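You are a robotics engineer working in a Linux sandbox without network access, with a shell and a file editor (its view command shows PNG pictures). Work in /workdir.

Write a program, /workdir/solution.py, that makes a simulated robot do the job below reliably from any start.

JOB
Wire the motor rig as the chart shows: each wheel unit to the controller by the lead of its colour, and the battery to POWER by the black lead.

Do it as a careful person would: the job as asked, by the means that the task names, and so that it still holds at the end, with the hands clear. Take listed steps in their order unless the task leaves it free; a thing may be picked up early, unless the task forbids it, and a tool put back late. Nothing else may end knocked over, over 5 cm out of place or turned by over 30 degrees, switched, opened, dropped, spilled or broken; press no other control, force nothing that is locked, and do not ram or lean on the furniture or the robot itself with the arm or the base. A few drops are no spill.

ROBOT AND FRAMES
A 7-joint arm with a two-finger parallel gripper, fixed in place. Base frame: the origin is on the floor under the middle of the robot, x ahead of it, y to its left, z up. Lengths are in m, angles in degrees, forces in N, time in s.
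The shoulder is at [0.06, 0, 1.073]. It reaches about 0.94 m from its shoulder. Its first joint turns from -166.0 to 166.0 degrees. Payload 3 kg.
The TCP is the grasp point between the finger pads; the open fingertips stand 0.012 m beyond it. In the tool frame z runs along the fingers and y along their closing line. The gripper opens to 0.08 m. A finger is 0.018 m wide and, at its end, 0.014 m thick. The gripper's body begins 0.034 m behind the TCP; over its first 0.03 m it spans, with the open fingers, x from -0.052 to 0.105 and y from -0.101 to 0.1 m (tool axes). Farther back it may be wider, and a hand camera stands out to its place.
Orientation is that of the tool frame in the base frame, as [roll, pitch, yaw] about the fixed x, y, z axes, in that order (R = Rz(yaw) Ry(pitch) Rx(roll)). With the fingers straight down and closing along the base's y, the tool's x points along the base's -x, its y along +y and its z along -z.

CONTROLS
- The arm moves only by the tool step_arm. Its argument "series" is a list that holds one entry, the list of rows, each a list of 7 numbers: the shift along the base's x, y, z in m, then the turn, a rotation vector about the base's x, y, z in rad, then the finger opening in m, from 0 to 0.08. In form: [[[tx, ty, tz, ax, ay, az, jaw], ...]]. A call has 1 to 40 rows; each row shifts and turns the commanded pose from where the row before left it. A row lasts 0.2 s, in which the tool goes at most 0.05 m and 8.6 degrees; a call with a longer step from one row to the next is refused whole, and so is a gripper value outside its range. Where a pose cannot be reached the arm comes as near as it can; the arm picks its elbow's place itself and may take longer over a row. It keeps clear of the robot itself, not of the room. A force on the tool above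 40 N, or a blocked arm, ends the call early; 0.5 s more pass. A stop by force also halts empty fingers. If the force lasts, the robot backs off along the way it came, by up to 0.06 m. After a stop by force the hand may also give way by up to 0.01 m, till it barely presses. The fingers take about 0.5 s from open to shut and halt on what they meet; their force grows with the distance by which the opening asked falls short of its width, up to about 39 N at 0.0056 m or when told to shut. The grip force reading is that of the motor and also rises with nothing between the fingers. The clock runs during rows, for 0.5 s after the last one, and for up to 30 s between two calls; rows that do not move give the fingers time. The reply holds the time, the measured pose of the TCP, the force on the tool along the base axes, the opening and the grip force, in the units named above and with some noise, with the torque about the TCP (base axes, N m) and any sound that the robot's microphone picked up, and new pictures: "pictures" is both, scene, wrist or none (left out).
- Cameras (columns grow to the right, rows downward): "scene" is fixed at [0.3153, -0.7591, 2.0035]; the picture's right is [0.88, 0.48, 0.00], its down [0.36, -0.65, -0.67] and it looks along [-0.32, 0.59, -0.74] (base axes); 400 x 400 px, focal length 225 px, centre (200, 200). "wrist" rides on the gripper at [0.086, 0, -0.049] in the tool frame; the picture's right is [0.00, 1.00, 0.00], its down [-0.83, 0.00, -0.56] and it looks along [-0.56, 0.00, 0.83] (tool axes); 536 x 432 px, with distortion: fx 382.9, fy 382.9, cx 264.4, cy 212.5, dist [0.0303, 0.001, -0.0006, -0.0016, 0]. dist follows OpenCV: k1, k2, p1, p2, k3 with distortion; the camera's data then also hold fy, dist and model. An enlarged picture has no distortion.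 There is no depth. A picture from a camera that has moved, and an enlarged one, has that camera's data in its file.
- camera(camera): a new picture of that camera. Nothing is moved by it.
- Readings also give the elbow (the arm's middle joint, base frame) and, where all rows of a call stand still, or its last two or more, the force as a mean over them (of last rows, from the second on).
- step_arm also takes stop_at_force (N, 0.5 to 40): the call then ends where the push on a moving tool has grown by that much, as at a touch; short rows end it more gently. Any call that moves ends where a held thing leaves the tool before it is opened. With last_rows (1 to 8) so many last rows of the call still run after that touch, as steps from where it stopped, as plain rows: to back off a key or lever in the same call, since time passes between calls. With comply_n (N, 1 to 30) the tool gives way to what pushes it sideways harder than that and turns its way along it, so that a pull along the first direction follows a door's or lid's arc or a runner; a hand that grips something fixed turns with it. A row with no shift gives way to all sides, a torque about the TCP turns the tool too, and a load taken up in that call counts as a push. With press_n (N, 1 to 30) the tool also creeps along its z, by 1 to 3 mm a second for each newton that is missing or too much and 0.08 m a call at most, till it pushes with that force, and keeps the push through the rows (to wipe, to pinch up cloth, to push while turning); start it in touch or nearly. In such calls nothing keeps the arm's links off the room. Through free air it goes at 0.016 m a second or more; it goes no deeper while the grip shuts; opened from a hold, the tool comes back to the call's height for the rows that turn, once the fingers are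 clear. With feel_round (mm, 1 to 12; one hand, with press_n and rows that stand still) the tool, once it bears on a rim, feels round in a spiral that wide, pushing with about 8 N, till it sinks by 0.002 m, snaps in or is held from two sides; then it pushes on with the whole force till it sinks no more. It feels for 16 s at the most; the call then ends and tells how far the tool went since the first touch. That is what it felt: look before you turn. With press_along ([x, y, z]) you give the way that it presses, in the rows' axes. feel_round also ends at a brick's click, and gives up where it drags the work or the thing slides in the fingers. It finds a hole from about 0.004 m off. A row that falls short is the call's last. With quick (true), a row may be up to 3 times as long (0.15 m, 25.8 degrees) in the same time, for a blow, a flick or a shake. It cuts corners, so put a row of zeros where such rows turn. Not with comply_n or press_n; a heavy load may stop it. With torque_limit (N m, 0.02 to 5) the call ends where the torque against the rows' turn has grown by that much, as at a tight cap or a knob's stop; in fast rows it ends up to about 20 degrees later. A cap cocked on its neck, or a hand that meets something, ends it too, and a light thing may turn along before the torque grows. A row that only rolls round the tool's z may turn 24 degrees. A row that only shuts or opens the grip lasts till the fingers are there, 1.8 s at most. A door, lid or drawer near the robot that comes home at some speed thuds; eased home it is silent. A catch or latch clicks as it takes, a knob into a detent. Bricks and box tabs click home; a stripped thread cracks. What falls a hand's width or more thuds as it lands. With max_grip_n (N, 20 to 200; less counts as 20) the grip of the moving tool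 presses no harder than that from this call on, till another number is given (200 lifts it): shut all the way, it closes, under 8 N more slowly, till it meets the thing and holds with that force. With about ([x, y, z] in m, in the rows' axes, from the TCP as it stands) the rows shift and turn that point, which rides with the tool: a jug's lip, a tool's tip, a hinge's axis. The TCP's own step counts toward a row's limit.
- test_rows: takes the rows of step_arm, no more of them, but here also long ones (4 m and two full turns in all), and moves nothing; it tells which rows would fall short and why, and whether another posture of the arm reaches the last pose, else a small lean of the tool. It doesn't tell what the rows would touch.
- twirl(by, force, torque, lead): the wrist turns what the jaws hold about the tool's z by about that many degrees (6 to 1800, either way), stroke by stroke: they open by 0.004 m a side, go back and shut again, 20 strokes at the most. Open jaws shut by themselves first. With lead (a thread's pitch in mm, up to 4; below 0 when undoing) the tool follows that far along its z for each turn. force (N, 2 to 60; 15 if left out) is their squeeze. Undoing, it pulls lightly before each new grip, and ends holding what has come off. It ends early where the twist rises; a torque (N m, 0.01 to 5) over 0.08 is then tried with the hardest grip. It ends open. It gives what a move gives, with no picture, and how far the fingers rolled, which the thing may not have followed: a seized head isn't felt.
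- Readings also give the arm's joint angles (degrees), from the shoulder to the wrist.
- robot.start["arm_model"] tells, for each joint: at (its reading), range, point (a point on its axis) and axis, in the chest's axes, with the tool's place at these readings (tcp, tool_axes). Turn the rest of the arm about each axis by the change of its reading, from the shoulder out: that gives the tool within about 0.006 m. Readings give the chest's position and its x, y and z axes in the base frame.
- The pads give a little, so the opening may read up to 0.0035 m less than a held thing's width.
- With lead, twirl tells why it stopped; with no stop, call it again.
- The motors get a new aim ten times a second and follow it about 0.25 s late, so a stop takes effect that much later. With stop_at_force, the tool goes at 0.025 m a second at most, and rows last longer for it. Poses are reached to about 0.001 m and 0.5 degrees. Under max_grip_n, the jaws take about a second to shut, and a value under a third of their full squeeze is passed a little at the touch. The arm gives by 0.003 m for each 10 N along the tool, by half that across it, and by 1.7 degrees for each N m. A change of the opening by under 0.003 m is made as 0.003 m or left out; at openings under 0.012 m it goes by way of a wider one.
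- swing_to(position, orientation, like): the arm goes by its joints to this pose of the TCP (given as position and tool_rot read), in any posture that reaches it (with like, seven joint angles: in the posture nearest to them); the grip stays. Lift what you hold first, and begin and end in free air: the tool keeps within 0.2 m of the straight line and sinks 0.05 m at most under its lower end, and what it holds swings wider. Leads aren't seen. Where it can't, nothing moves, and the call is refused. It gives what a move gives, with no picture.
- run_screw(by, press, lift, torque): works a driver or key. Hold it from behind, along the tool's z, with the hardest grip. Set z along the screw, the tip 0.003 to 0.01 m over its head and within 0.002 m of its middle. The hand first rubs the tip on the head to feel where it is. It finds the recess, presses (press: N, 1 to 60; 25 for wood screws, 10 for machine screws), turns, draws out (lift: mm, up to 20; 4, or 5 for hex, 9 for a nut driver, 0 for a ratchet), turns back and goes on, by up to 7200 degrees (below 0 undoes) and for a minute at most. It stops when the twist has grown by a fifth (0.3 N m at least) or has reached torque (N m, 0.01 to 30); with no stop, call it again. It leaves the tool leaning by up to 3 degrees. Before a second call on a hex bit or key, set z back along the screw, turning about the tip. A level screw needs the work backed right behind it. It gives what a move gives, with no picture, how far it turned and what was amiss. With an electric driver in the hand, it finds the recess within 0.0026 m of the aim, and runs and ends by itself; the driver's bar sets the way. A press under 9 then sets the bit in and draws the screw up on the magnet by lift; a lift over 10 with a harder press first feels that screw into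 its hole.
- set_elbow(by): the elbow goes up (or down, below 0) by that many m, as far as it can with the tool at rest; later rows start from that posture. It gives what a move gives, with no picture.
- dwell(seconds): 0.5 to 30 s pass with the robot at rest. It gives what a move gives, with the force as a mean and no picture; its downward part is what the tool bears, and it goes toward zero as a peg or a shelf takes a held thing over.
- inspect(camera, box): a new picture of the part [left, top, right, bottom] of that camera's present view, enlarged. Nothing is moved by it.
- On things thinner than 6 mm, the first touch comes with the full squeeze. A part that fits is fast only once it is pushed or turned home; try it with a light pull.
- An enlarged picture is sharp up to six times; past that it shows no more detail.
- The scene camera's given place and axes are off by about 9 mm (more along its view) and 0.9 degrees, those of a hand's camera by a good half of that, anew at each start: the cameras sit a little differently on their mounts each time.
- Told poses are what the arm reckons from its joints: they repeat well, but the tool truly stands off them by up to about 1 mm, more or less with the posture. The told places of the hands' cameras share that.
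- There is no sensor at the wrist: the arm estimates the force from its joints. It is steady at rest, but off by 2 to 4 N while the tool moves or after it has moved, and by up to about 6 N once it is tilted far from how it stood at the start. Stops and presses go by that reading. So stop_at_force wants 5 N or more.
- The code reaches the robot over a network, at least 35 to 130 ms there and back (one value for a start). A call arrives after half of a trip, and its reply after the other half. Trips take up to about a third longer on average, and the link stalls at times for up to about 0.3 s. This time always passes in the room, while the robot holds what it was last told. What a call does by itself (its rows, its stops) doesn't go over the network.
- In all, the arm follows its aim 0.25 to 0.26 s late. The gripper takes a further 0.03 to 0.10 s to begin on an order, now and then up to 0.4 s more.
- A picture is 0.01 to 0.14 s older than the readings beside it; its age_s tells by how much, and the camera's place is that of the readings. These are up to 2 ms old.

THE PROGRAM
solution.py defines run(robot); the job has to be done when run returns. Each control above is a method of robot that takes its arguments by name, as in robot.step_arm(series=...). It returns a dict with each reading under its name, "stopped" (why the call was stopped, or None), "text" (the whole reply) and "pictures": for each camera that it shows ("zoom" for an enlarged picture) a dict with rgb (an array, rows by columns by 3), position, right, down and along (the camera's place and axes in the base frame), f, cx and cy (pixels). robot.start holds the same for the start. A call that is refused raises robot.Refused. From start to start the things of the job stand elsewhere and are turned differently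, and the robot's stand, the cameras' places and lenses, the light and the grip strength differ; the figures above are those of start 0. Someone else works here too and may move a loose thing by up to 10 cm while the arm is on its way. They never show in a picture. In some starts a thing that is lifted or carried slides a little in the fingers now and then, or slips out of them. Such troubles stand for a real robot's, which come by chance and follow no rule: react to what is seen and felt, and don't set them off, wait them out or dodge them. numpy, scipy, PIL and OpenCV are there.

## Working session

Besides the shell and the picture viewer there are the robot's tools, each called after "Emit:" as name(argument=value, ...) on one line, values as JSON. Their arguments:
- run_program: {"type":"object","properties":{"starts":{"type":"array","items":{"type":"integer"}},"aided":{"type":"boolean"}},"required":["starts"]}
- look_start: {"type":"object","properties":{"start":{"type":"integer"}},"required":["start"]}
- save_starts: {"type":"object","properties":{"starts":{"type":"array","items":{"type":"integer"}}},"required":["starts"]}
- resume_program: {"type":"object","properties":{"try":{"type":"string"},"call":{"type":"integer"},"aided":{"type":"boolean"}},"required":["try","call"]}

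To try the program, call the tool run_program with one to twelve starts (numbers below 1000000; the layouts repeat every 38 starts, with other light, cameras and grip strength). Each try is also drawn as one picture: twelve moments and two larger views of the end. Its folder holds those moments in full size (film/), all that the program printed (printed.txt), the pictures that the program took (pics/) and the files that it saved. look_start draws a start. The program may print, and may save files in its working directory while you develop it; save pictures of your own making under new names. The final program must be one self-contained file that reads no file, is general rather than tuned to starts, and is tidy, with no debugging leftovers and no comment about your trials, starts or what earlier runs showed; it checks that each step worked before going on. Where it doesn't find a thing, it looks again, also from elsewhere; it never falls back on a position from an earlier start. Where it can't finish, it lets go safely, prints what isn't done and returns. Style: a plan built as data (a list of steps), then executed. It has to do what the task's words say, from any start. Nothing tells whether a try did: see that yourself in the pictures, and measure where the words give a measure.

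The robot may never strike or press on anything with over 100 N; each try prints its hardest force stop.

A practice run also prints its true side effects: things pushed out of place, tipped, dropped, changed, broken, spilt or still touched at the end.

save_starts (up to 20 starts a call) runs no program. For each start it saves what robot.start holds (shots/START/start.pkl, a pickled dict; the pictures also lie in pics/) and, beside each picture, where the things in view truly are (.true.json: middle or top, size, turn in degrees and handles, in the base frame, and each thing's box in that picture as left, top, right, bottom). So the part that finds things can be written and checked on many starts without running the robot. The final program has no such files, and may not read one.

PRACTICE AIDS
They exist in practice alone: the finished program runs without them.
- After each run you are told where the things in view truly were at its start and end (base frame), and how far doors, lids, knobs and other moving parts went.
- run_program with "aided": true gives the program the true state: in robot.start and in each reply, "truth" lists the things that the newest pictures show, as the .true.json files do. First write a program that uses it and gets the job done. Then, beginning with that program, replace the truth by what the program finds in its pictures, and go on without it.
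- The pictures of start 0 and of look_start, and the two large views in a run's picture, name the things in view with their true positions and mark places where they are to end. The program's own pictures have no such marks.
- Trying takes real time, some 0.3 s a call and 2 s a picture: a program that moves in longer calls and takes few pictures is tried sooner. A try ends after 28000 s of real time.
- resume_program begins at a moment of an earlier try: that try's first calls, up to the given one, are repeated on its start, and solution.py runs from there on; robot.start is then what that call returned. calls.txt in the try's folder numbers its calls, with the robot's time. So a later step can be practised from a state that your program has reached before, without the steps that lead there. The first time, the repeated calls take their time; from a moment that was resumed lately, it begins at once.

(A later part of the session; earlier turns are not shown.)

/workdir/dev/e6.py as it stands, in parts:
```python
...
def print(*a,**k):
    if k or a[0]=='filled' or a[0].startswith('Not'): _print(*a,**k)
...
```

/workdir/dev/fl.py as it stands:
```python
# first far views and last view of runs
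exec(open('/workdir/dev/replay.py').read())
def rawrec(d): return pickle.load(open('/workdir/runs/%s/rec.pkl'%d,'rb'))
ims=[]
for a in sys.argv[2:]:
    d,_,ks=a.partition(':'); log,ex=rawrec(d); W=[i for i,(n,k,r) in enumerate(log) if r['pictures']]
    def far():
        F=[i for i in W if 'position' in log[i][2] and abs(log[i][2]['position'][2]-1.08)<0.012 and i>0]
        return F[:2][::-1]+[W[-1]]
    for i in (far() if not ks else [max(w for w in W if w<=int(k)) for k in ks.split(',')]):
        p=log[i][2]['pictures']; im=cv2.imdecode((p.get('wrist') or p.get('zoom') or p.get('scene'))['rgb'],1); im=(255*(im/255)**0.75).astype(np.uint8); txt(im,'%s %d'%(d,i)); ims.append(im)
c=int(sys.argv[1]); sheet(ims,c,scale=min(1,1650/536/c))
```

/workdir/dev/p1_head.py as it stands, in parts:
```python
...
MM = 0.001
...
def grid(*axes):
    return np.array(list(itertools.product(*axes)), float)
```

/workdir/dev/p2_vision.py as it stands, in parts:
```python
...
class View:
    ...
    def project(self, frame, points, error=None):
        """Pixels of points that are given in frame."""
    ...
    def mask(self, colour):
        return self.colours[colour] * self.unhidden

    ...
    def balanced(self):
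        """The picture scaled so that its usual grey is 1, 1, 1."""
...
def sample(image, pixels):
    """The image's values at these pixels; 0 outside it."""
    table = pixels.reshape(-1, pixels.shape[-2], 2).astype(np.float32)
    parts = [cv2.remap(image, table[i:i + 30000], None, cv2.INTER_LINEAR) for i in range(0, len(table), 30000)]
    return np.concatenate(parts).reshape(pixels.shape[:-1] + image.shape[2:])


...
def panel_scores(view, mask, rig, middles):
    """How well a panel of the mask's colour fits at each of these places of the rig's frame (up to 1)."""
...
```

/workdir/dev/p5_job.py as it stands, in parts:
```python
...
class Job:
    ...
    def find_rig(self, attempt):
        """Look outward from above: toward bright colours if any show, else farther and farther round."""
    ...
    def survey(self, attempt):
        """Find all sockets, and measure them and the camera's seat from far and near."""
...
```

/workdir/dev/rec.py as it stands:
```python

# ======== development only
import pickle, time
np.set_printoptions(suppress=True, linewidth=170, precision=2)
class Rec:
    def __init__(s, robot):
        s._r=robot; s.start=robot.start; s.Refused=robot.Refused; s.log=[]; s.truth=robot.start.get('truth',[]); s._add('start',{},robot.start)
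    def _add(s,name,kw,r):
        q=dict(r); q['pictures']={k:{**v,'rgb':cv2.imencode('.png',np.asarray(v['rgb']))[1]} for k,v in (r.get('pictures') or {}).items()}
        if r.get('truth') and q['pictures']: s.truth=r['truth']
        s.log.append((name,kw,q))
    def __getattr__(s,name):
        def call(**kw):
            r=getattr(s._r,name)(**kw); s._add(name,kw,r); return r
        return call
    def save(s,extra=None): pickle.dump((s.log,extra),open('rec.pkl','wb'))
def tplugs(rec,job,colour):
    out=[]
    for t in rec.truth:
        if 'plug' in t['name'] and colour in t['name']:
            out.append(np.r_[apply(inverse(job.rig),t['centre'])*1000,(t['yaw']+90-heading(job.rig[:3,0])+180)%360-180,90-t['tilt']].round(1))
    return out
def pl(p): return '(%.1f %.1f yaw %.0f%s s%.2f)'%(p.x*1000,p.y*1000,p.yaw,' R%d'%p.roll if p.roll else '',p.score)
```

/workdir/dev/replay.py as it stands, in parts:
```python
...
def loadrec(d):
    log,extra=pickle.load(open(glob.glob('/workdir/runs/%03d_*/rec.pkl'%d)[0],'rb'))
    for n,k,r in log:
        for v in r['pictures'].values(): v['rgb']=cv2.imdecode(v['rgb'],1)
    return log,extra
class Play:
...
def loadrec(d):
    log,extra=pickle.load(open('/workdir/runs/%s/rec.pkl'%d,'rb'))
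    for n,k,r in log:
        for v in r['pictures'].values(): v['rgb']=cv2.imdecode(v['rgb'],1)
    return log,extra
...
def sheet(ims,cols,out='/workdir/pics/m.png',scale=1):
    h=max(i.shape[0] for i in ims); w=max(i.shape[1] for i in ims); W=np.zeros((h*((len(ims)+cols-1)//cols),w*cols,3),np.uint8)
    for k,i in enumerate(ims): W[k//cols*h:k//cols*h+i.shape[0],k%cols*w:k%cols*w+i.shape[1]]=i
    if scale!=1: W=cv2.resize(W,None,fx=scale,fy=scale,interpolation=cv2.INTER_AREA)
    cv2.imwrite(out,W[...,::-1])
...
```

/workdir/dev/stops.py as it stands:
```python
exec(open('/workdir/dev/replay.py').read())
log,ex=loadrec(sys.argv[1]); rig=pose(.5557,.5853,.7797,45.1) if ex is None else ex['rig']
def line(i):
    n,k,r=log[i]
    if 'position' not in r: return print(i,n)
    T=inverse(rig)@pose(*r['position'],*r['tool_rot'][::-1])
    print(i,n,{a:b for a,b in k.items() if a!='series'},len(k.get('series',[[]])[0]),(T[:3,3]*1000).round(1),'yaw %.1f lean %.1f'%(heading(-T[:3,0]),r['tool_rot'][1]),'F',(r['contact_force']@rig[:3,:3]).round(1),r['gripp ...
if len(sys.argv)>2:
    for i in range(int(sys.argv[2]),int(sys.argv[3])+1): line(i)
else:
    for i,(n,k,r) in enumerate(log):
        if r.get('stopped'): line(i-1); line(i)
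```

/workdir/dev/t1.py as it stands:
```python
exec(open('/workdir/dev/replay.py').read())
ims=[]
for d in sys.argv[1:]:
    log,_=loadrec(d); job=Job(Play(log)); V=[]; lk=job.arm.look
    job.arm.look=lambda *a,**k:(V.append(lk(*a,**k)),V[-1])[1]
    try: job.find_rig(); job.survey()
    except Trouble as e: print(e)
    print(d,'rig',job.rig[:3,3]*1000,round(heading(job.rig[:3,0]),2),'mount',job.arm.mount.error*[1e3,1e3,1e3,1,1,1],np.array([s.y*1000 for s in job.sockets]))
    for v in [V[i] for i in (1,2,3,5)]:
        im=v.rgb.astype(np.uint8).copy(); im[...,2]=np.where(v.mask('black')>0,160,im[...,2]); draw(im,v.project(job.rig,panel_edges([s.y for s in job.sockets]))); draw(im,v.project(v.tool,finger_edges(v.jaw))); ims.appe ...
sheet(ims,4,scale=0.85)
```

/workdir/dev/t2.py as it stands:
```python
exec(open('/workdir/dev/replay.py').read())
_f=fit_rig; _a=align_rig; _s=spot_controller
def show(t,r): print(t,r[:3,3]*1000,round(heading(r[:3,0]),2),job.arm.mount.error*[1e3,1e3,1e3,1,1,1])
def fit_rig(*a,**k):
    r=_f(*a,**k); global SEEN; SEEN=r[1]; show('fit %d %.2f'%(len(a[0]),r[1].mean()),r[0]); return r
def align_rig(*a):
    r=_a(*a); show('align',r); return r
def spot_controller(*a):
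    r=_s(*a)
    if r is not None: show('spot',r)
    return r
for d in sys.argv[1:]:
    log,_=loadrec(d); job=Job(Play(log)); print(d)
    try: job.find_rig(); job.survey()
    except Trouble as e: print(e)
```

```bash
cd /workdir/dev; sed -i 's/job.find_rig(); job.survey()/job.find_rig(0); job.survey(0)/' t1.py t2.py; cat >> t2.py <<'E'
    print(SEEN.round(2)); print([(s.colour,round(s.y*1000)) for s in job.sockets])
E
python3 t2.py 017_start39; python3 t1.py 017_start39; sed -n 1,290p p2_vision.py
```

```text
017_start39
spot [482.76 440.06 778.93] 45.84 [ 2.51 -5.17  2.68  0.    0.    0.  ]
spot [482.39 442.83 780.19] 46.5 [ 2.49 -5.15  2.71  0.    0.    0.  ]
fit 2 0.70 [481.26 441.64 780.3 ] 46.11 [ 2.49 -5.15  2.71  0.    0.   -0.  ]
fit 2 0.63 [481.26 441.64 780.13] 46.07 [ 2.49 -5.15  2.71  0.01  0.   -0.  ]
align [481.26 441.64 782.13] 46.07 [ 2.49 -5.15  2.71  0.01  0.   -0.  ]
fit 6 0.52 [484.19 444.68 780.31] 45.14 [ 2.53 -5.18  2.77  0.7  -0.68 -0.36]
fit 6 0.52 [484.14 444.64 779.96] 45.15 [ 2.67 -5.14  3.11  0.7  -0.69 -0.37]
not all sockets are made out
[[1.   1.   1.   1.   1.   1.   0.  ]
 [1.   0.62 1.   1.   0.   1.   1.  ]
 [0.   0.   0.   0.   0.   0.   1.  ]
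 [0.   0.   0.88 1.   0.   1.   0.  ]
 [1.   0.88 1.   1.   0.   0.38 0.  ]
 [0.   1.   0.   0.   1.   0.   0.  ]]
[('red', 67), ('red', 173), ('green', 21), ('blue', -25), ('blue', 273), ('black', -71), ('black', -287)]
not all sockets are made out
017_start39 rig [484.14 444.64 779.96] 45.15 mount [ 2.67 -5.14  3.11  0.7  -0.69 -0.37] [  67.1   172.89   20.98  -25.1   272.52  -71.19 -287.3 ]
# ---------------------------------------------------------------- pictures

class Mount:
    """Where the hand camera sits on the tool: as the robot tells it, and as measured."""

    def __init__(self):
        self.samples = []
        self.told = np.eye(4)
        self.error = np.zeros(6)    # shift at the TCP (m), then turn about it (degrees)

    def note(self, tool, camera):
        self.samples.append(inverse(tool) @ camera)
        samples = np.array(self.samples)
        self.told[:3, :3] = Rotation.from_matrix(samples[:, :3, :3]).mean().as_matrix()
        self.told[:3, 3] = np.median(samples[:, :3, 3], axis=0)

    def measured(self, error=None):
        return pose(*(self.error if error is None else error)) @ self.told


class View:
    """One picture of the hand camera."""

    def __init__(self, picture, mount, jaw):
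        self.rgb = np.asarray(picture["rgb"], np.float32)
        self.size = np.array(self.rgb.shape[1::-1])
        self.focal = np.array([picture["f"], picture.get("fy", picture["f"])])
        self.centre = np.array([picture["cx"], picture["cy"]])
        self.dist = np.array(picture.get("dist", np.zeros(5)), float)
        self.told = np.eye(4)
        self.told[:3] = np.column_stack([picture[k] for k in ("right", "down", "along", "position")])
        self.mount = mount
        self.jaw = jaw

    @property
    def tool(self):
        return self.told @ inverse(self.mount.told)

    def camera(self, error=None):
        return self.tool @ self.mount.measured(error)

    def project(self, frame, points, error=None):
        """Pixels of points that are given in frame."""
        seen = apply(inverse(self.camera(error)) @ frame, points)
        depth = np.maximum(seen[..., 2], 5 * MM)
        a, b = np.clip(seen[..., 0] / depth, -3, 3), np.clip(seen[..., 1] / depth, -3, 3)
        k1, k2, p1, p2, k3 = self.dist
        r = a * a + b * b
        gain = 1 + r * (k1 + r * (k2 + r * k3))
        bent = [a * gain + 2 * p1 * a * b + p2 * (r + 2 * a * a),
                b * gain + p1 * (r + 2 * b * b) + 2 * p2 * a * b]
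        return np.stack(bent, axis=-1) * self.focal + self.centre

    def rays(self, pixels):
        """Directions, in the base frame, in which these pixels look."""
        flat = (np.asarray(pixels, float) - self.centre) / self.focal
        flat = cv2.undistortPoints(flat.reshape(-1, 1, 2), np.eye(3), self.dist).reshape(-1, 2)
        return np.c_[flat, np.ones(len(flat))] @ self.camera()[:3, :3].T

    def holds(self, pixels, margin=1):
        return np.all((pixels >= margin) & (pixels <= self.size - 1 - margin), axis=-1)

    @cached_property
    def unhidden(self):
        """1 where the picture shows the room, 0 where it shows a finger."""
        mask = np.ones(self.rgb.shape[:2], np.float32)
        tip = grid([-10, 10], [-1, 16], [-7, 12.5]) * MM
        shank = np.r_[grid([-11, 11], [-1, 19], [-5]), grid([-12, 12], [-1, 36], [-25])] * MM
        for side, part in itertools.product((-1, 1), (tip, shank)):
            corners = (part + [0, self.jaw / 2, 0]) * [1, side, 1]
            fill_hull(mask, self.project(self.tool, corners), 0)
        return mask

    @cached_property
    def colours(self):
        """Where the picture has each colour, judged against the greys round about."""
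        rgb = self.balanced
        red, green, blue = np.moveaxis(rgb, 2, 0)
        value = rgb.max(axis=2)
        small = np.clip(100 * value[::8, ::8], 0, 255).astype(np.uint8)
        around = cv2.resize(cv2.medianBlur(small, 21), value.shape[::-1]) / 100
        return {"red": (red > 1.75 * green) & (red > 1.6 * blue),
                "green": (green > 1.35 * red) & (green > 1.2 * blue),
                "blue": (blue > 1.6 * red) & (blue > 1.3 * green),
                "yellow": (green > 2 * blue) & (red > green) & (red < 1.75 * green),
                "black": (value < 0.62 * np.clip(around, 0.75, 1.3)) & (value - rgb.min(axis=2) < 0.13)}

    def mask(self, colour):
        return self.colours[colour] * self.unhidden

    def other_leads(self, colour):
        return np.max([self.mask(other) for other in COLOURS if other != colour], axis=0)

    @cached_property
    def balanced(self):
        """The picture scaled so that its usual grey is 1, 1, 1."""
        rgb = cv2.GaussianBlur(self.rgb, (0, 0), 0.8) + 4
        some = rgb[::4, ::4].reshape(-1, 3)
        value = some.max(axis=1)
        grey = (some.min(axis=1) > 0.68 * value) & (value > 0.5 * np.median(value))
        return rgb / (np.median(some[grey], axis=0) if grey.any() else np.median(value))


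def fill_hull(image, points, value):
    hull = cv2.convexHull(np.round(np.asarray(points) * 16).astype(np.int32))
    cv2.fillConvexPoly(image, hull, value, shift=4)


def sample(image, pixels):
    """The image's values at these pixels; 0 outside it."""
    table = pixels.reshape(-1, pixels.shape[-2], 2).astype(np.float32)
    parts = [cv2.remap(image, table[i:i + 30000], None, cv2.INTER_LINEAR) for i in range(0, len(table), 30000)]
    return np.concatenate(parts).reshape(pixels.shape[:-1] + image.shape[2:])


def along_edges(edges, count):
    """Evenly spread points on edges (..., 2 ends, 2), and the edges' normals."""
    run = edges[..., 1, :] - edges[..., 0, :]
    points = edges[..., :1, :] + np.linspace(0, 1, count)[:, None] * run[..., None, :]
    normals = run[..., ::-1] * [1, -1] / (np.linalg.norm(run, axis=-1, keepdims=True) + 1e-9)
    return points, normals


def contrast(view, edges, gap):
    """Mean change of colour across each edge, along its normal; 0 outside the picture."""
    image = cv2.GaussianBlur(view.rgb, (0, 0), 0.6 * gap)
    points, normals = along_edges(edges, 10)
    across = gap * normals[..., None, :]
    inside = view.holds(points, gap)[..., None]
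    change = (sample(image, points + across) - sample(image, points - across)) * inside
    return change.sum(axis=-2) / np.maximum(inside.sum(axis=-2), 3)


def trace(view, edges, reach, visible):
    """For each expected edge: the nearest true edge's place, its normal and a weight."""
    points, normals = along_edges(edges, 24)
    steps = np.arange(-reach - 2, reach + 2.01, 0.25)
    strip = points[:, None] + steps[:, None, None] * normals[:, None, None]
    usable = view.holds(strip)
    if visible is not None:
        usable &= sample(visible, strip) > 0.99
    usable = usable.all(axis=1)[:, None, :, None]
    profile = (sample(view.rgb, strip) * usable).sum(axis=2) / np.maximum(usable.sum(axis=2), 1)
    slope = 4 * np.linalg.norm(ndimage.gaussian_filter1d(profile, 3.5, axis=1, order=1, mode="nearest"), axis=2)
    best = 8 + np.argmax((slope * np.exp(-0.5 * (steps / reach) ** 2))[:, 8:-8], axis=1)
    index = np.arange(len(edges))
    for _ in range(4):
        best += np.argmax([slope[index, best + k] for k in (-1, 0, 1)], axis=0) - 1
    low, peak, high = (slope[index, best + k] for k in (-1, 0, 1))
    offset = steps[best] + 0.125 * np.clip((high - low) / (2 * peak - low - high + 1e-9), -1, 1)
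    found = (peak >= low) & (peak >= high) & (usable.mean(axis=(1, 2, 3)) > 0.7)
    weight = found * np.clip((peak - 0.5) / 3, 0, 1)
    return edges.mean(axis=1) + offset[:, None] * normals, normals, weight


def fit_edges(views, model, start, spread, reaches, noise=0.3, visible=None, prior=None):
    """Adjust the parameters till model(view, parameters), edges in pixels, lies on the pictures.

    Returns the parameters and, for each view and edge, whether the edge was seen there.
    """
    values, spread = np.array(start, float), np.array(spread, float)
    prior = values if prior is None else np.array(prior, float)
    visible = visible or [None] * len(views)
    for reach in reaches:
        traced = [trace(v, model(v, values), reach, m) for v, m in zip(views, visible)]
        places, normals, weights = (np.array(part) for part in zip(*traced))

        def misses(scaled):
            middles = np.array([model(v, prior + scaled * spread).mean(axis=1) for v in views])
            return ((middles - places) * normals).sum(axis=2) / noise

        scaled = least_squares(lambda s: np.r_[(misses(s) * weights).ravel(), s],
                               (values - prior) / spread, loss="cauchy", f_scale=reach,
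                               diff_step=None, max_nfev=30).x
        values = prior + scaled * spread
    return values, (weights > 0.1) & (np.abs(misses(scaled)) < 4)


# ---------------------------------------------------------------- the fingers as a gauge

def finger_edges(jaw):
    """End and back of both black pads in the tool frame, their normals pointing off the pad."""
    edges = np.array([[[9, 1.5, 9.5], [9, 8, 9.5]], [[9, 9.4, 8], [9, 9.4, 0]]]) * MM + [0, jaw / 2, 0]
    return np.r_[edges, edges[:, ::-1] * [1, -1, 1]]


def gauge_camera(views, search):
    """Measure the camera's shift on the tool from where the pictures show the finger pads."""
    mount = views[0].mount
    if search:
        steps = np.arange(-16, 16.1, 1.0) * MM
        shifts = grid(steps, steps, 2 * steps[2:-2]) @ mount.told[:3, :3].T
        score = 0
        for view in views:
            edges = view.project(view.tool, finger_edges(view.jaw) - shifts[:, None, None], np.zeros(6))
            score = score + np.sqrt(np.maximum(contrast(view, edges, 3).min(axis=-1), 0)).sum(axis=1)
        mount.error[:3] = shifts[np.argmax(score)]

    def model(view, shift):
        return view.project(view.tool, finger_edges(view.jaw), np.r_[shift, mount.error[3:]])

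    mount.error[:3], seen = fit_edges(views, model, mount.error[:3], [10 * MM] * 3, (5, 2))
    return seen.mean() > 0.6


# ---------------------------------------------------------------- the rig

@dataclass(eq=False)
class Socket:
    colour: str
    unit: str
    y: float            # along the rig
    filled: bool = False
    tried: bool = False     # a plug has been brought to it

    @property
    def seat(self):
        """The frame of a plug that is home."""
        return pose(-BODY_LENGTH / 2, self.y)

    def __str__(self):
        return f"{self.colour} lead to the {self.unit}"


def panel_scores(view, mask, rig, middles):
    """How well a panel of the mask's colour fits at each of these places of the rig's frame (up to 1)."""
    inner = np.r_[grid([0], np.linspace(-15, 15, 7), [-11, -6, 6, 11]), grid([0], [-15, 15], [0])] * MM
    outer = np.r_[grid([0], [-22, 22], [-9, -3, 3, 9]), grid([0], [-14, -10, 10, 14], [-17, 17.5])] * MM
    inner, outer = (view.project(rig, np.asarray(middles)[:, None] + part) for part in (inner, outer))
    score = sample(mask, inner).mean(axis=1) - sample(mask, outer).mean(axis=1)
    return score * view.holds(outer).all(axis=1)


def spot_controller(view):
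    """The rig's frame from three evenly spaced panels in red, green and blue, or None."""
    masks = [view.mask(colour) for colour in COLOURS]
    spots = []
    for index, mask in enumerate(masks[:3]):
        solid = cv2.morphologyEx(mask.astype(np.uint8), cv2.MORPH_OPEN, np.ones((2, 2), np.uint8))
        _, _, stats, centres = cv2.connectedComponentsWithStats(solid, connectivity=4)
        centres = centres[1:][stats[1:, cv2.CC_STAT_AREA] > 50] - 0.5
        if len(centres):
            spots += [(index, ray / -ray[2]) for ray in view.rays(centres) if ray[2] < -0.2]
    best, best_score = None, 0.6
    for trio in itertools.permutations(spots, 3):
        order, (left, middle, right) = zip(*trio)
        span = np.linalg.norm(left - right)
        if len(set(order)) < 3 or np.linalg.norm(left + right - 2 * middle) >= 0.12 * span:
            continue
        drop = 2 * SOCKET_PITCH / span
        rig = pose(*(view.camera()[:3, 3] + drop * middle), yaw=heading(left - right) - 90)
        if not 0.15 < drop < 0.7 or rig[:3, 0] @ middle < 0:
            continue
        score = np.mean([panel_scores(view, masks[index], rig, [[0, k * SOCKET_PITCH, 0]])[0]
                         for index, k in zip(order, (1, 0, -1))])
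        power = panel_scores(view, masks[3], rig, grid([0], [-2, 2], [0]) * SOCKET_PITCH)
        if score > best_score and power.max() > 0.4:
            best, best_score = rig @ pose(y=(np.argmax(power) - 0.5) * SOCKET_PITCH), score
    return best


def spot_sockets(views, rig):
    """The sockets that the pictures show: for each colour one on the controller and one beside it."""
    ys = np.arange(-0.5, 0.5, MM)
    on_controller = np.abs(ys) < 2 * SOCKET_PITCH
    beside = np.abs(ys) > 3.2 * SOCKET_PITCH
    sockets = []
    for colour in COLOURS:
        scores = np.max([panel_scores(v, v.mask(colour), rig, np.outer(ys, [0, 1, 0])) for v in views], axis=0)
        scores = ndimage.gaussian_filter1d(scores, 3)
        other = "battery" if colour == "black" else "wheel unit"
        for unit, zone in (("controller", on_controller), (other, beside)):
            if unit == "battery":
                case = np.outer(ys, [0, 1, 0])[:, None] + grid([0], [-27, -24, 24, 27], [-5, 5]) * MM
                zone = zone * np.max([sample(v.mask("yellow"), v.project(rig, case)).mean(axis=1) for v in views], axis=0)
            if (scores * zone).max() > 0.4:
                sockets.append(Socket(colour, unit, ys[np.argmax(scores * zone)]))
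    return sockets


def align_rig(views, rig, sockets):
    """Shift the rig's frame to where the coloured panels agree best over all pictures."""
    steps = np.arange(-30, 30.1) * MM
    shifts = grid(steps, steps[24:-24:2], steps)
    score = 0
    for view, socket in itertools.product(views, sockets):
        middle = [0, socket.y, 0]
        if socket.colour != "black" and view.holds(view.project(rig, middle), 70):
            score = score + panel_scores(view, cv2.GaussianBlur(view.mask(socket.colour), (0, 0), 2), rig, shifts + middle)
    return rig @ pose(*shifts[np.argmax(score)])
```

View /workdir/pics/m.png

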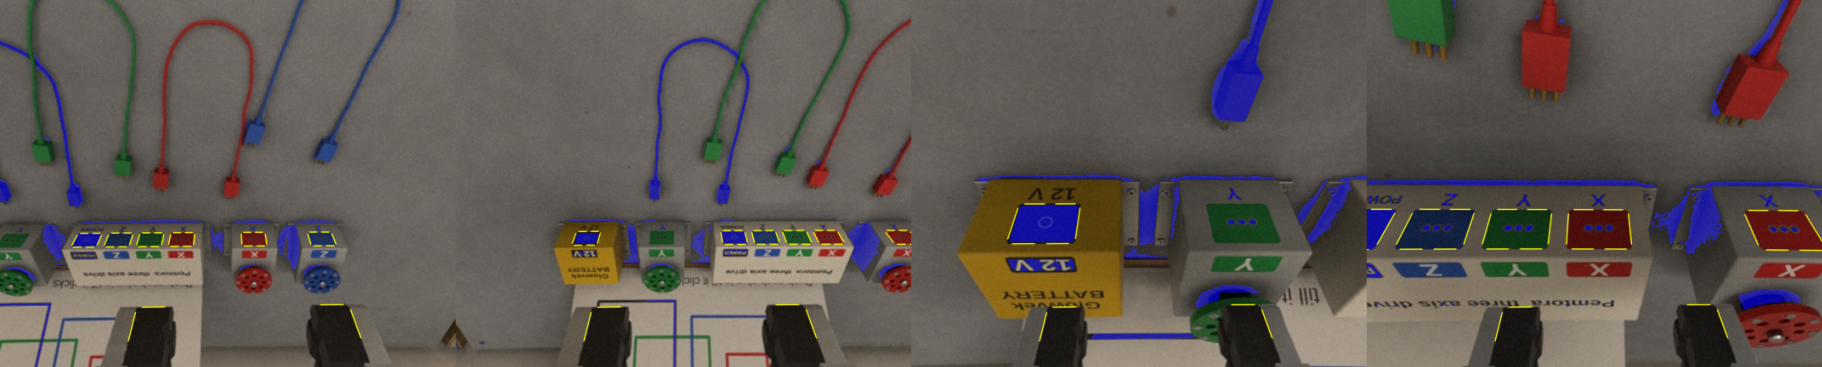

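```bash
cd /workdir/dev; cat replay.py; cat > t9.py <<'E'
exec(open('/workdir/dev/replay.py').read())
import glob,os
_sp=spot_sockets
def spot_sockets(views,rig):
    global SC
    S=_sp(views,rig); ys=np.arange(-0.5,0.5,MM); out=[]
    for c,y in (('blue',.275),('red',.175),('red',.069),('green',.023),('blue',-.023),('black',-.069),('green',-.175),('black',-.285)):
        sc=ndimage.gaussian_filter1d(np.max([panel_scores(v,v.mask(c),rig,np.outer(ys,[0,1,0])) for v in views],axis=0),3)
        out.append(sc[np.abs(ys-y)<0.012].max())
    SC.append(out); return S
for d in sorted(os.path.basename(x) for p in sys.argv[1:] for x in glob.glob('/workdir/runs/'+p)):
    try: log,_=loadrec(d)
    except Exception: continue
    job=Job(Play(log)); SC=[]; e=''
    job.arm.lift_elbow=lambda:0
    try: job.find_rig(0); job.survey(0)
    except Exception as x: e=x
    print(d,np.array(SC[-1]).round(2) if SC else '',e)
E
python3 t9.py '014*' '015*' '017*' '013*'
```

```text
import pickle,sys,glob
exec(''.join(open('/workdir/dev/'+f).read() for f in sorted(f.split('/')[-1] for f in glob.glob('/workdir/dev/p[0-9]_*.py')))+open('/workdir/dev/rec.py').read())
def loadrec(d):
    log,extra=pickle.load(open(glob.glob('/workdir/runs/%03d_*/rec.pkl'%d)[0],'rb'))
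    for n,k,r in log:
        for v in r['pictures'].values(): v['rgb']=cv2.imdecode(v['rgb'],1)
    return log,extra
class Play:
    def __init__(s,log): s.log=log; s.i=0; s.start=log[0][2]; s.Refused=KeyError
    def __getattr__(s,n):
        def call(**kw):
            s.i+=1; return s.log[s.i][2]
        return call
def loadrec(d):
    log,extra=pickle.load(open('/workdir/runs/%s/rec.pkl'%d,'rb'))
    for n,k,r in log:
        for v in r['pictures'].values(): v['rgb']=cv2.imdecode(v['rgb'],1)
    return log,extra
def draw(im,edges,col=(255,255,0)):
    for e in edges:
        if np.abs(e).max()<3000: cv2.line(im,tuple((e[0]*16).round().astype(int)),tuple((e[1]*16).round().astype(int)),col,1,cv2.LINE_AA,4)
def sheet(ims,cols,out='/workdir/pics/m.png',scale=1):
    h=max(i.shape[0] for i in ims); w=max(i.shape[1] for i in ims); W=np.zeros((h*((len(ims)+cols-1)//cols),w*cols,3),np.uint8)
    for k,i in enumerate(ims): W[k//cols*h:k//cols*h+i.shape[0],k%cols*w:k%cols*w+i.shape[1]]=i
    if scale!=1: W=cv2.resize(W,None,fx=scale,fy=scale,interpolation=cv2.INTER_AREA)
    cv2.imwrite(out,W[...,::-1])
def txt(im,s,y=14): cv2.putText(im,s,(3,y),0,0.45,(255,255,0),1,cv2.LINE_AA)
013_start1 [0.9  0.89 0.89 0.89 0.9  0.9  0.89 0.58] 
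013_start13 [0.89 0.9  0.9  0.9  0.89 0.89 0.89 0.72] 
013_start2 [0.89 0.89 0.9  0.89 0.89 0.9  0.89 0.56] 
013_start3 [0.89 0.9  0.89 0.89 0.89 0.9  0.9  0.76] 
013_start4 [0.9  0.89 0.89 0.89 0.88 0.9  0.9  0.57] 
013_start5 [0.89 0.89 0.9  0.9  0.9  0.9  0.9  0.58] 
013_start6 [0.89 0.89 0.9  0.9  0.9  0.9  0.89 0.57] 
013_start7 [0.89 0.89 0.9  0.9  0.89 0.9  0.89 0.79] 
014_start1 [0.9  0.89 0.9  0.9  0.88 0.9  0.9  0.56] 
014_start11 [0.89 0.9  0.89 0.9  0.89 0.9  0.9  0.6 ] 
014_start12 [0.89 0.89 0.89 0.9  0.89 0.89 0.89 0.57] 
014_start13 [0.89 0.89 0.89 0.89 0.89 0.9  0.89 0.64] 
014_start14 [0.89 0.89 0.9  0.9  0.9  0.9  0.9  0.73] 
014_start15 [0.9  0.89 0.89 0.9  0.9  0.9  0.89 0.48] 
014_start16 [0.89 0.89 0.9  0.89 0.89 0.9  0.89 0.55] 
014_start17 [0.9  0.9  0.89 0.89 0.89 0.89 0.89 0.79] 
014_start18 [0.9  0.89 0.9  0.89 0.89 0.9  0.89 0.5 ] 
014_start6 [0.9  0.89 0.9  0.9  0.9  0.9  0.89 0.75] 
014_start8 [0.9  0.89 0.9  0.9  0.9  0.9  0.9  0.72] 
014_start9 [0.89 0.89 0.89 0.9  0.88 0.9  0.9  0.72] 
015_start38 [0.88 0.89 0.89 0.9  0.89 0.9  0.89 0.8 ] 
015_start39 [0.89 0.89 0.89 0.89 0.88 0.89 0.44 0.47] 
015_start40 [0.88 0.89 0.89 0.89 0.88 0.9  0.89 0.55] 
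015_start41 [0.9  0.89 0.89 0.89 0.88 0.9  0.9  0.64] 
015_start42 [0.89 0.89 0.89 0.89 0.89 0.89 0.89 0.75] 
015_start43 [0.89 0.89 0.89 0.9  0.89 0.9  0.89 0.54] 
015_start44 [0.89 0.89 0.89 0.89 0.87 0.9  0.89 0.59] 
015_start45 [0.89 0.89 0.9  0.9  0.89 0.9  0.9  0.56] 
015_start46 [0.9  0.9  0.89 0.9  0.89 0.9  0.89 0.62] 
015_start57 [0.89 0.89 0.89 0.9  0.89 0.9  0.89 0.5 ] 
017_start38 [0.9  0.89 0.89 0.9  0.9  0.9  0.89 0.64] 
017_start39 [0.89 0.89 0.88 0.88 0.89 0.89 0.37 0.55] not all sockets are made out
017_start41 [0.89 0.89 0.89 0.89 0.89 0.9  0.88 0.64] 
017_start42 [0.89 0.89 0.9  0.9  0.89 0.9  0.9  0.54] 
017_start43 [0.89 0.9  0.9  0.89 0.9  0.9  0.89 0.55] 
017_start44 [0.88 0.89 0.89 0.89 0.87 0.89 0.89 0.51] 
017_start47 [0.89 0.89 0.89 0.89 0.88 0.9  0.89 0.49] 
017_start54 [0.89 0.9  0.89 0.89 0.89 0.9  0.9  0.8 ] 
```

```bash
cd /workdir/dev; cat > t10.py <<'E'
exec(open('/workdir/dev/replay.py').read())
ims=[]
for d in sys.argv[1:]:
    log,ex=loadrec(d); job=Job(Play(log)); V=[]; lk=job.arm.look; job.arm.lift_elbow=lambda:0
    job.arm.look=lambda *a,**k:(V.append(lk(*a,**k)),V[-1])[1]
    try: job.find_rig(0); n=len(V); job.survey(0)
    except Trouble as e: pass
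    v=V[n+1]; rig=job.rig
    for name,y in (('gw',-.177),('gc',.021),('bat',-.287),('blue',-.025),('red',.067)):
        p=v.project(rig,grid([0],y+np.array([-.012,.012]),[-.008,.008])); c=sample(v.balanced.astype(np.float32),p).mean(0); print(name,c.round(2),end=' ')
    print(d,(v.rgb/v.balanced)[100,100].round())
    c=v.project(rig,[0,-.23,0]).astype(int); sl=np.s_[c[1]-40:c[1]+40,c[0]-100:c[0]+100]
    a=(255*(v.rgb[sl]/255)**0.6).astype(np.uint8); m=(np.dstack([v.mask('yellow'),v.mask('green'),v.mask('black')])[sl]*255).astype(np.uint8)
    ims+=[cv2.resize(x,None,fx=2,fy=2,interpolation=cv2.INTER_NEAREST) for x in (a,m)]
sheet(ims,4)
E
python3 t10.py 017_start39 017_start47 014_start15 017_start54 017_start44 014_start18
```

```text
gw [0.25 0.74 0.37] gc [0.27 0.79 0.39] bat [0.19 0.18 0.17] blue [0.29 0.51 1.02] red [1.06 0.26 0.23] 017_start39 [105. 100.  95.]
gw [0.24 0.68 0.34] gc [0.33 0.81 0.42] bat [0.2  0.18 0.14] blue [0.32 0.52 0.99] red [1.09 0.32 0.28] 017_start47 [100.  97.  93.]
gw [0.25 0.71 0.36] gc [0.3  0.79 0.41] bat [0.21 0.19 0.14] blue [0.3  0.51 0.99] red [1.08 0.3  0.26] 014_start15 [107. 103.  97.]
gw [0.24 0.7  0.35] gc [0.27 0.78 0.4 ] bat [0.21 0.2  0.19] blue [0.28 0.5  1.  ] red [1.07 0.28 0.25] 017_start54 [127. 126. 122.]
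gw [0.25 0.67 0.35] gc [0.34 0.74 0.41] bat [0.21 0.19 0.14] blue [0.33 0.51 0.92] red [0.99 0.33 0.3 ] 017_start44 [97. 99. 96.]
gw [0.26 0.75 0.38] gc [0.29 0.82 0.42] bat [0.21 0.2  0.18] blue [0.3  0.53 1.05] red [1.12 0.28 0.26] 014_start18 [121. 124. 127.]
```

View /workdir/pics/m.png

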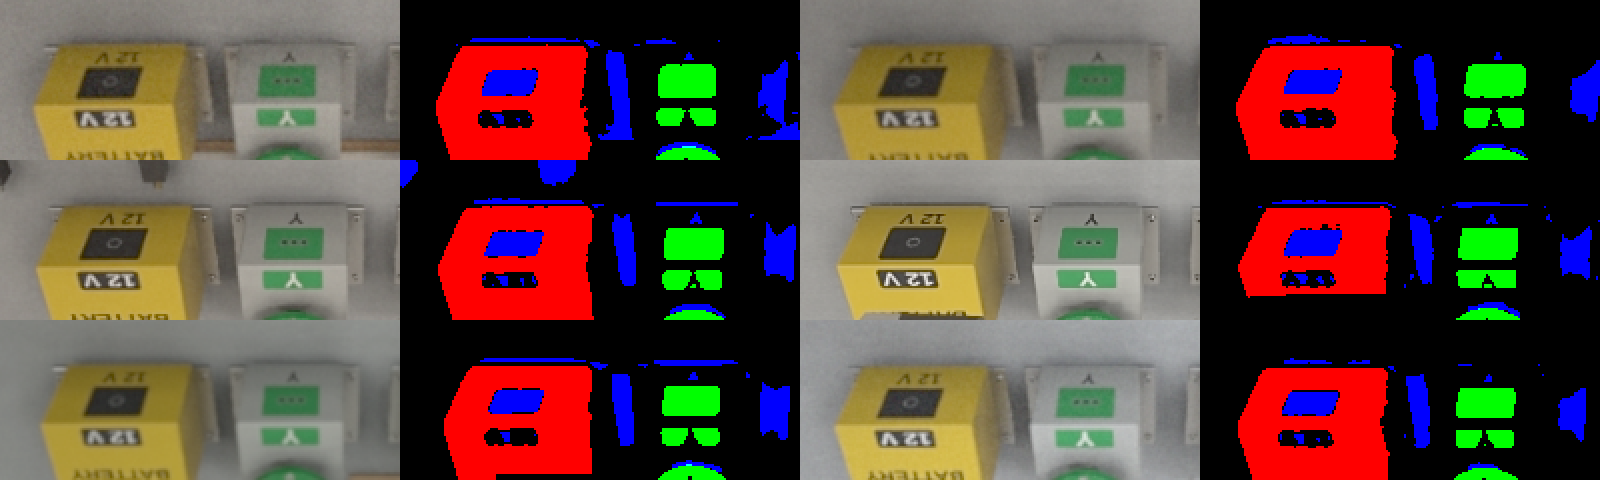

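```bash
cd /workdir/dev; cat ed.py; sed -n 290,490p p2_vision.py
```

```text
def rep(f,*pairs):
    s=open(f).read()
    for a,b in zip(pairs[::2],pairs[1::2]):
        assert s.count(a)==1,(s.count(a),a); s=s.replace(a,b)
    open(f,'w').write(s)
def between(f,a,b,new):
    s=open(f).read(); i=s.index(a); j=s.index(b,i+1) if b else len(s); open(f,'w').write(s[:i]+new+s[j:])
    return rig @ pose(*shifts[np.argmax(score)])


def panel_edges(ys):
    w, h = PANEL[0] / 2, PANEL[1] / 2
    quarter = np.array([[[0, w, 0], [0, w, h - 3 * MM]], [[0, 3 * MM, h], [0, w - 3 * MM, h]]])
    outline = np.concatenate([quarter * signs for signs in grid([1], [-1, 1], [-1, 1])])
    return np.concatenate([outline + [0, y, 0] for y in ys])


def fit_rig(views, rig, sockets, reaches, camera_play):
    """Fit the rig, its sockets and the camera's turn on the tool to the panels' outlines.

    Returns the rig's frame and, for each view and socket, the share of the outline that fits.
    """
    mount = views[0].mount

    def model(view, values):
        error = np.r_[mount.error[:3], values[4:7]]
        return view.project(rig @ pose(values[0], 0, values[1], values[2], 0, values[3]), panel_edges(values[7:]), error)

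    ys = [socket.y for socket in sockets]
    spread = [20 * MM, 20 * MM, 3, 0.05] + [camera_play] * 3 + [10 * MM] * len(ys)
    values, seen = fit_edges(views, model, np.r_[np.zeros(4), mount.error[3:], ys], spread, reaches,
                             visible=[view.unhidden for view in views], prior=np.r_[np.zeros(7), ys])
    mount.error[3:] = values[4:7]
    for socket, y in zip(sockets, values[7:]):
        socket.y = y
    return (rig @ pose(values[0], 0, values[1], values[2], 0, values[3]),
            seen.reshape(len(views), len(ys), -1).mean(axis=2))


def gap_at(view, rig, socket):
    """How far the body of the plug in this socket stands off the panel; None if there is no plug."""
    a, b, c = BODY_LENGTH / 2, BODY_WIDTH[socket.colour] / 2, BODY_HEIGHT / 2
    seat = rig @ socket.seat
    back = grid([-a], np.linspace(-b, b, 9)[1:-1], np.linspace(-c, c, 9)[1:5])
    if sample(view.mask(socket.colour), view.project(seat, back)).mean() < 0.6:
        return None
    half = np.array([[[-a, 5 * MM, -c], [-a, b, -c]], [[-a, 0, c], [-a, b, c]], [[a - 0.5 * MM, 0, c], [a - 0.5 * MM, b, c]]])
    edges = np.r_[half, half * [1, -1, 1]]
    tried = grid(np.arange(-2, 9.1, 0.25) * MM, np.arange(-2, 5))   # gap, and sag in degrees
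    edges = np.array([apply(pose(a - gap, pitch=-sag) @ pose(-a), edges) for gap, sag in tried])
    strength = np.linalg.norm(contrast(view, view.project(seat, edges), 1), axis=-1)
    return tried[np.argmax(np.sqrt(strength).sum(axis=1)), 0]


def is_home(view, rig, socket, limit):
    gap = gap_at(view, rig, socket)
    return gap is not None and gap < limit


# ---------------------------------------------------------------- the plugs

@dataclass(eq=False)
class Plug:
    """A plug that lies on the table, in the rig's frame."""
    colour: str
    x: float
    y: float
    yaw: float = 0.0
    roll: float = 0.0
    score: float = 0.0

    @cached_property
    def section(self):
        """Width and height as it lies."""
        return np.abs(pose(roll=self.roll)[1:3, 1:3]) @ [BODY_WIDTH[self.colour], BODY_HEIGHT]

    @cached_property
    def frame(self):
        return pose(self.x, self.y, self.section[1] / 2 - SOCKET_HEIGHT, self.yaw, 0, self.roll)

    def distance(self, other):
        return np.hypot(self.x - other.x, self.y - other.y)


def plug_parts(colour):
    """Corner points of a plug's body, its sleeve and the first bit of its cable."""
    def ring(x, radius):
        angles = np.arange(12) * np.pi / 6
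        return np.c_[np.full(12, x), radius * np.cos(angles), radius * np.sin(angles)]

    back, side = -BODY_LENGTH / 2, BODY_WIDTH[colour] / 2
    end = back - SLEEVE_LENGTH
    return (grid([back, -back - 0.5 * MM], [-side, side], [-BODY_HEIGHT / 2, BODY_HEIGHT / 2]),
            np.r_[ring(back, 4 * MM), ring(end, 2.8 * MM)],
            np.r_[ring(end, 2 * MM), ring(end - 12 * MM, 2 * MM)])


def match_plug(view, mask, rig, plug, reach):
    """Slide the plug's outline over the mask, seen from above, to where it fits best."""
    cell, half = 0.5 * MM, 84
    slack = int(reach / cell)
    middle = plug.frame[:3, 3]
    eye = (inverse(rig) @ view.camera())[:3, 3]
    shape = np.zeros((2 * half + 1,) * 2, np.float32)
    for part in plug_parts(plug.colour):
        rays = apply(plug.frame, part) - eye
        flat = eye + rays * (middle[2] - eye[2]) / rays[:, 2:]
        fill_hull(shape, (flat - middle)[:, :2] / cell + half, 1)
    rim = cv2.dilate(shape, np.ones((13, 13), np.uint8)) - shape
    steps = np.arange(-half - slack, half + slack + 1) * cell
    patch = sample(mask, view.project(rig, middle + np.stack(np.meshgrid(steps, steps, [0]), axis=-1)[:, :, 0]))
    scores = cv2.matchTemplate(patch, (shape - 0.8 * rim) / shape.sum(), cv2.TM_CCORR)
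    _, score, _, (column, row) = cv2.minMaxLoc(cv2.GaussianBlur(scores, (0, 0), 0.8))
    return Plug(plug.colour, plug.x + (column - slack) * cell, plug.y + (row - slack) * cell,
                (plug.yaw + 180) % 360 - 180, plug.roll, score)


def refine_plug(view, rig, plug):
    """Fit the body's edges to the picture; the score then also counts how many of them are there."""
    half = np.array([BODY_LENGTH - MM, BODY_WIDTH[plug.colour], BODY_HEIGHT]) / 2
    middle = np.array([-0.5 * MM, 0, 0])
    frame = rig @ plug.frame
    eye = (inverse(frame) @ view.camera())[:3, 3]
    edges = []
    for axis, (s, t), end in itertools.product(range(3), grid([-1, 1], [-1, 1]), (-0.85, 0.85)):
        side = np.roll([0, s, t], axis)
        if (side * eye - half).max() > 0.12 * np.linalg.norm(eye):
            edges.append(middle + half * [side, np.roll([end, s, t], axis)])
    edges = apply(pose(roll=plug.roll), edges)
    frame = frame @ pose(roll=-plug.roll)
    pixel = np.linalg.norm(eye) / view.focal[0]
    steps = np.arange(-3.5, 3.6, 0.5) * MM
    tried = grid(steps, steps, [0], np.arange(-16, 17, 2))
    turns = Rotation.from_euler("z", tried[:, 3:], degrees=True).as_matrix()
    points = np.einsum("nij,ekj->neki", turns, edges) + tried[:, None, None, :3]
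    strength = np.linalg.norm(contrast(view, view.project(frame, points), max(1.0, 0.5 * MM / pixel)), axis=-1)
    start = tried[np.argmax(np.sqrt(strength).sum(axis=1))]
    values, seen = fit_edges([view], lambda v, p: v.project(frame @ pose(*p), edges), start,
                             [2 * MM, 2 * MM, 0.1 * MM, 5], (2,), noise=0.35)
    if seen.mean() < 0.6:
        return replace(plug, score=(plug.score + 0.55) / 2)
    x, y, _ = apply(inverse(rig) @ frame, values[:3])
    return replace(plug, x=x, y=y, yaw=plug.yaw + values[3], score=(plug.score + seen.mean()) / 2)


def cable_share(view, mask, frame):
    """How much of a cable shows behind the plug that is at frame."""
    fan = grid(np.arange(2, 21, 2), np.linspace(-0.5, 0.5, 7))
    points = np.c_[-21 - fan[:, 0], fan[:, 0] * fan[:, 1], -0.2 * fan[:, 0]] * MM
    return sample(mask, view.project(frame, points)).reshape(-1, 7).max(axis=1).mean()


def fit_plug(view, mask, rig, guess):
    """The plug near guess that fits the picture best, either way round."""
    def matched(plug, turns, reach):
        return max((match_plug(view, mask, rig, replace(plug, yaw=plug.yaw + turn), reach) for turn in turns),
                   key=lambda fit: fit.score)

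    rough = matched(guess, range(0, 360, 15), 10 * MM)
    for way in (0, 180):
        plug = matched(matched(rough, range(way - 16, way + 17, 4), 4 * MM), range(-3, 4), 2 * MM)
        if plug.score > 0.45:
            plug = refine_plug(view, rig, plug)
            yield replace(plug, score=plug.score - 0.2 * (1 - cable_share(view, mask, rig @ plug.frame)))


def overhung(view, rig, plug):
    """Whether another lead may hang over the plug, where it would come between the fingers."""
    column = grid(np.arange(-9, 10, 3), np.arange(-10, 11), np.arange(8, 34, 5)) * MM
    return sample(view.other_leads(plug.colour), view.project(rig @ plug.frame @ pose(roll=-plug.roll), column)).mean() > 0.06


def spot_plugs(view, rig, colour, thorough=True):
    """The plugs of this colour that lie in front of the rig, the clearest first; unless thorough, only clear ones."""
    mask = np.maximum(view.mask(colour), 0.4 * view.other_leads(colour))    # other leads may hide a part
    level = BODY_HEIGHT / 2 - SOCKET_HEIGHT
    table = np.stack(np.meshgrid(np.arange(-0.42, 0, MM), np.arange(-0.65, 0.65, MM), [level]), axis=-1)[:, :, 0]
    flat = sample(mask, view.project(rig, table))
    bridged = cv2.morphologyEx((flat > 0.5).astype(np.uint8), cv2.MORPH_CLOSE, np.ones((9, 9), np.uint8))
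    solid = bridged * (flat > 0.3)
    solid[:, -2:] = 0
    girth = cv2.distanceTransform(solid, cv2.DIST_L2, 5)
    plugs = []
    for _ in range(8):
        peak = np.unravel_index(np.argmax(girth), girth.shape)
        if girth[peak] < 5.5:
            break
        if girth[peak] > 22:
            labels, _ = ndimage.label(girth > 4)
            girth[labels == labels[peak]] = 0
            continue
        cv2.circle(girth, (int(peak[1]), int(peak[0])), 17, 0, -1)
        x, y, _ = table[peak]
        fits = list(fit_plug(view, mask, rig, Plug(colour, x, y)))
        if thorough and fits and max(fit.score for fit in fits) < 0.87:      # it may lie on a cable, or on edge
            for roll in (-30, 30) if colour == "black" else (-25, 25, -50, 50, 90):
                fits += [replace(fit, score=fit.score - 0.03) for fit in fit_plug(view, mask, rig, Plug(colour, x, y, roll=roll))]
        for fit in fits:
            corners = view.project(rig @ fit.frame, np.concatenate(plug_parts(colour)[:2]))
            if fit.score > (0.62 if thorough else 0.8) and fit.x < -8 * MM and sample(view.unhidden, corners).min() > 0.5:
                plugs.append(fit)
    plugs.sort(key=lambda plug: -plug.score)
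    return [p for i, p in enumerate(plugs) if all(p.distance(q) > 12 * MM for q in plugs[:i])]
```

```bash
cd /workdir/dev; grep -v '^\[[0-9]*\]        ' ../runs/017_start41/log.txt | cut -c1-200 | awk -F'[][]' '$2>=120 && $2<=200'; python3 stops.py 017_start47 112 121 | cut -c1-200; grep '^\[11[2-7]\]' ../runs/017_start47/log.txt | cut -c1-200; python3 fl.py 4 017_start41:127,131,142,153,164,175 017_start47:113,117
```

```text
[127]   saw green (-55.7 -24.5 yaw 31 s0.82) [-56.4 -24.6 -31.9  30.1   6. ]
[131]   picked 0.0193 43.1 [  1.73   0.   -10.2   -0.     0.     0.  ] cover True True
[131]   TROUBLE in connect the plug has to be freed from another lead first
[131] CONNECT green lead to the controller 2
[131]   LAY DOWN
[138]   saw green (-103.7 -25.1 yaw 41 s0.82) [-105.2  -25.4  -31.9   40.1    6. ] [ -13.1 -173.8   -0.     0.1    0. ]
[142]   picked 0.019 42.7 [  2.01   0.   -11.7   -0.07   0.     0.  ] cover True True
[142]   TROUBLE in connect the plug has to be freed from another lead first
[142] CONNECT green lead to the controller 3
[142]   LAY DOWN
[149]   saw green (-48.8 -17.2 yaw 29 s0.82) [-50.1 -16.8 -31.9  28.1   6. ]
[153]   picked 0.0192 42.7 [  0.86   0.   -10.96   6.1    0.     0.  ] cover True True
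[153]   TROUBLE in connect the plug has to be freed from another lead first
[153] CONNECT green lead to the controller 4
[153]   LAY DOWN
[160]   saw green (-108.0 -23.0 yaw 46 s0.85) [-108.8  -23.3  -31.9   45.1    3. ] [ -13.1 -173.8   -0.     0.1    0. ]
[164]   picked 0.019 43.3 [  2.22   0.   -10.7   -0.07   0.     0.  ] cover True True
[164]   TROUBLE in connect the plug has to be freed from another lead first
[164] CONNECT green lead to the controller 5
[164]   LAY DOWN
[171]   saw green (-49.2 -12.7 yaw 30 s0.87) [-48.7 -12.6 -32.9  30.1   0. ]
[175]   picked 0.019 43.1 [ -0.03   0.   -11.17   6.09   0.     0.  ] cover True True
[175]   TROUBLE in connect the plug has to be freed from another lead first
[175] CONNECT red lead to the controller 0
[175]   LAY DOWN
[182]   saw red (-53.1 38.8 yaw 11 s0.96) [-13.6 176.9   0.3   0.1   0. ] [-53.7  39.  -32.8  11.1   0. ]
[186]   picked 0.019 42.7 [  1.86   0.   -10.65   0.01   0.     0.  ] cover False False
[188]   hold [  1.69   0.   -10.27   0.26  -0.01   0.08] err [-0.57 -0.22 -0.09] 0.3 yaw 0.1
[199] CONNECT blue lead to the controller 0
[200]   saw blue (-119.8 192.9 yaw 7 s0.94) [-120.4  193.1  -32.7    7.1    0. ]
112 step_arm {'stop_at_force': 7} 1 [-10.7 -22.   52.4] yaw 0.0 lean -5.9 F [-1.   0.3 -0.9] 0.0267 192.3  
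113 step_arm {'pictures': 'wrist'} 5 [-92.3  15.5  42.4] yaw -15.5 lean 9.8 F [0.6 0.6 0.4] 0.0397 193.8  
114 step_arm {} 4 [-83.9  13.2  -3.7] yaw -15.5 lean 9.8 F [0.4 0.6 1.8] 0.0267 197.9  
115 step_arm {'stop_at_force': 7} 8 [-83.2  13.7 -20.8] yaw -15.4 lean 10.1 F [ 2.1 -0.3  3.6] 0.027 200.0  
116 step_arm {} 2 [-83.   14.  -18.9] yaw -15.3 lean 10.2 F [-2.2  0.9  5.3] 0.0189 200.8 stopped in row 1: the force on the tool passed its limit at 40 N (the readings are from after the stop); the c
117 step_arm {'pictures': 'wrist'} 6 [-83.9  13.7  39.5] yaw -15.4 lean 10.2 F [-0.3  0.3 -1.9] 0.0189 202.5  
118 step_arm {} 6 [-70.2  74.7   8.9] yaw -0.3 lean 9.9 F [-0.1 -0.2  0.4] 0.0189 204.6  
119 step_arm {'stop_at_force': 6} 12 [-70.2  73.6 -19.7] yaw 0.3 lean 9.6 F [-0.1  0.5  0.8] 0.0189 207.8 stopped in row 12: the force on the tool changed by as much as was asked; the commanded pose n
120 step_arm {} 2 [-70.2  73.6 -19.7] yaw 0.2 lean 9.6 F [-0.   0.4  0.7] 0.027 208.8  
121 step_arm {'stop_at_force': 7} 2 [-69.9  74.   51.1] yaw 0.2 lean 9.6 F [ 0.5 -0.4 -3.4] 0.0273 212.2  
[112] CONNECT red lead to the controller 0
[113]   saw red (-82.2 13.3 yaw -16 s0.74) [-82.3  14.4 -33.1 -15.9   0. ]
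[116]     STOP stopped in row 1: the force on the tool passed its limit at 40 N (the readings are from after the stop); the commanded pose is now the measured one
[117]   picked 0.0189 35.8 [  0.94   0.   -14.07   0.22   0.     0.  ] cover True True
[117]   TROUBLE in connect the plug has to be freed from another lead first
[117] CONNECT red lead to the controller 1
[117]   LAY DOWN
```

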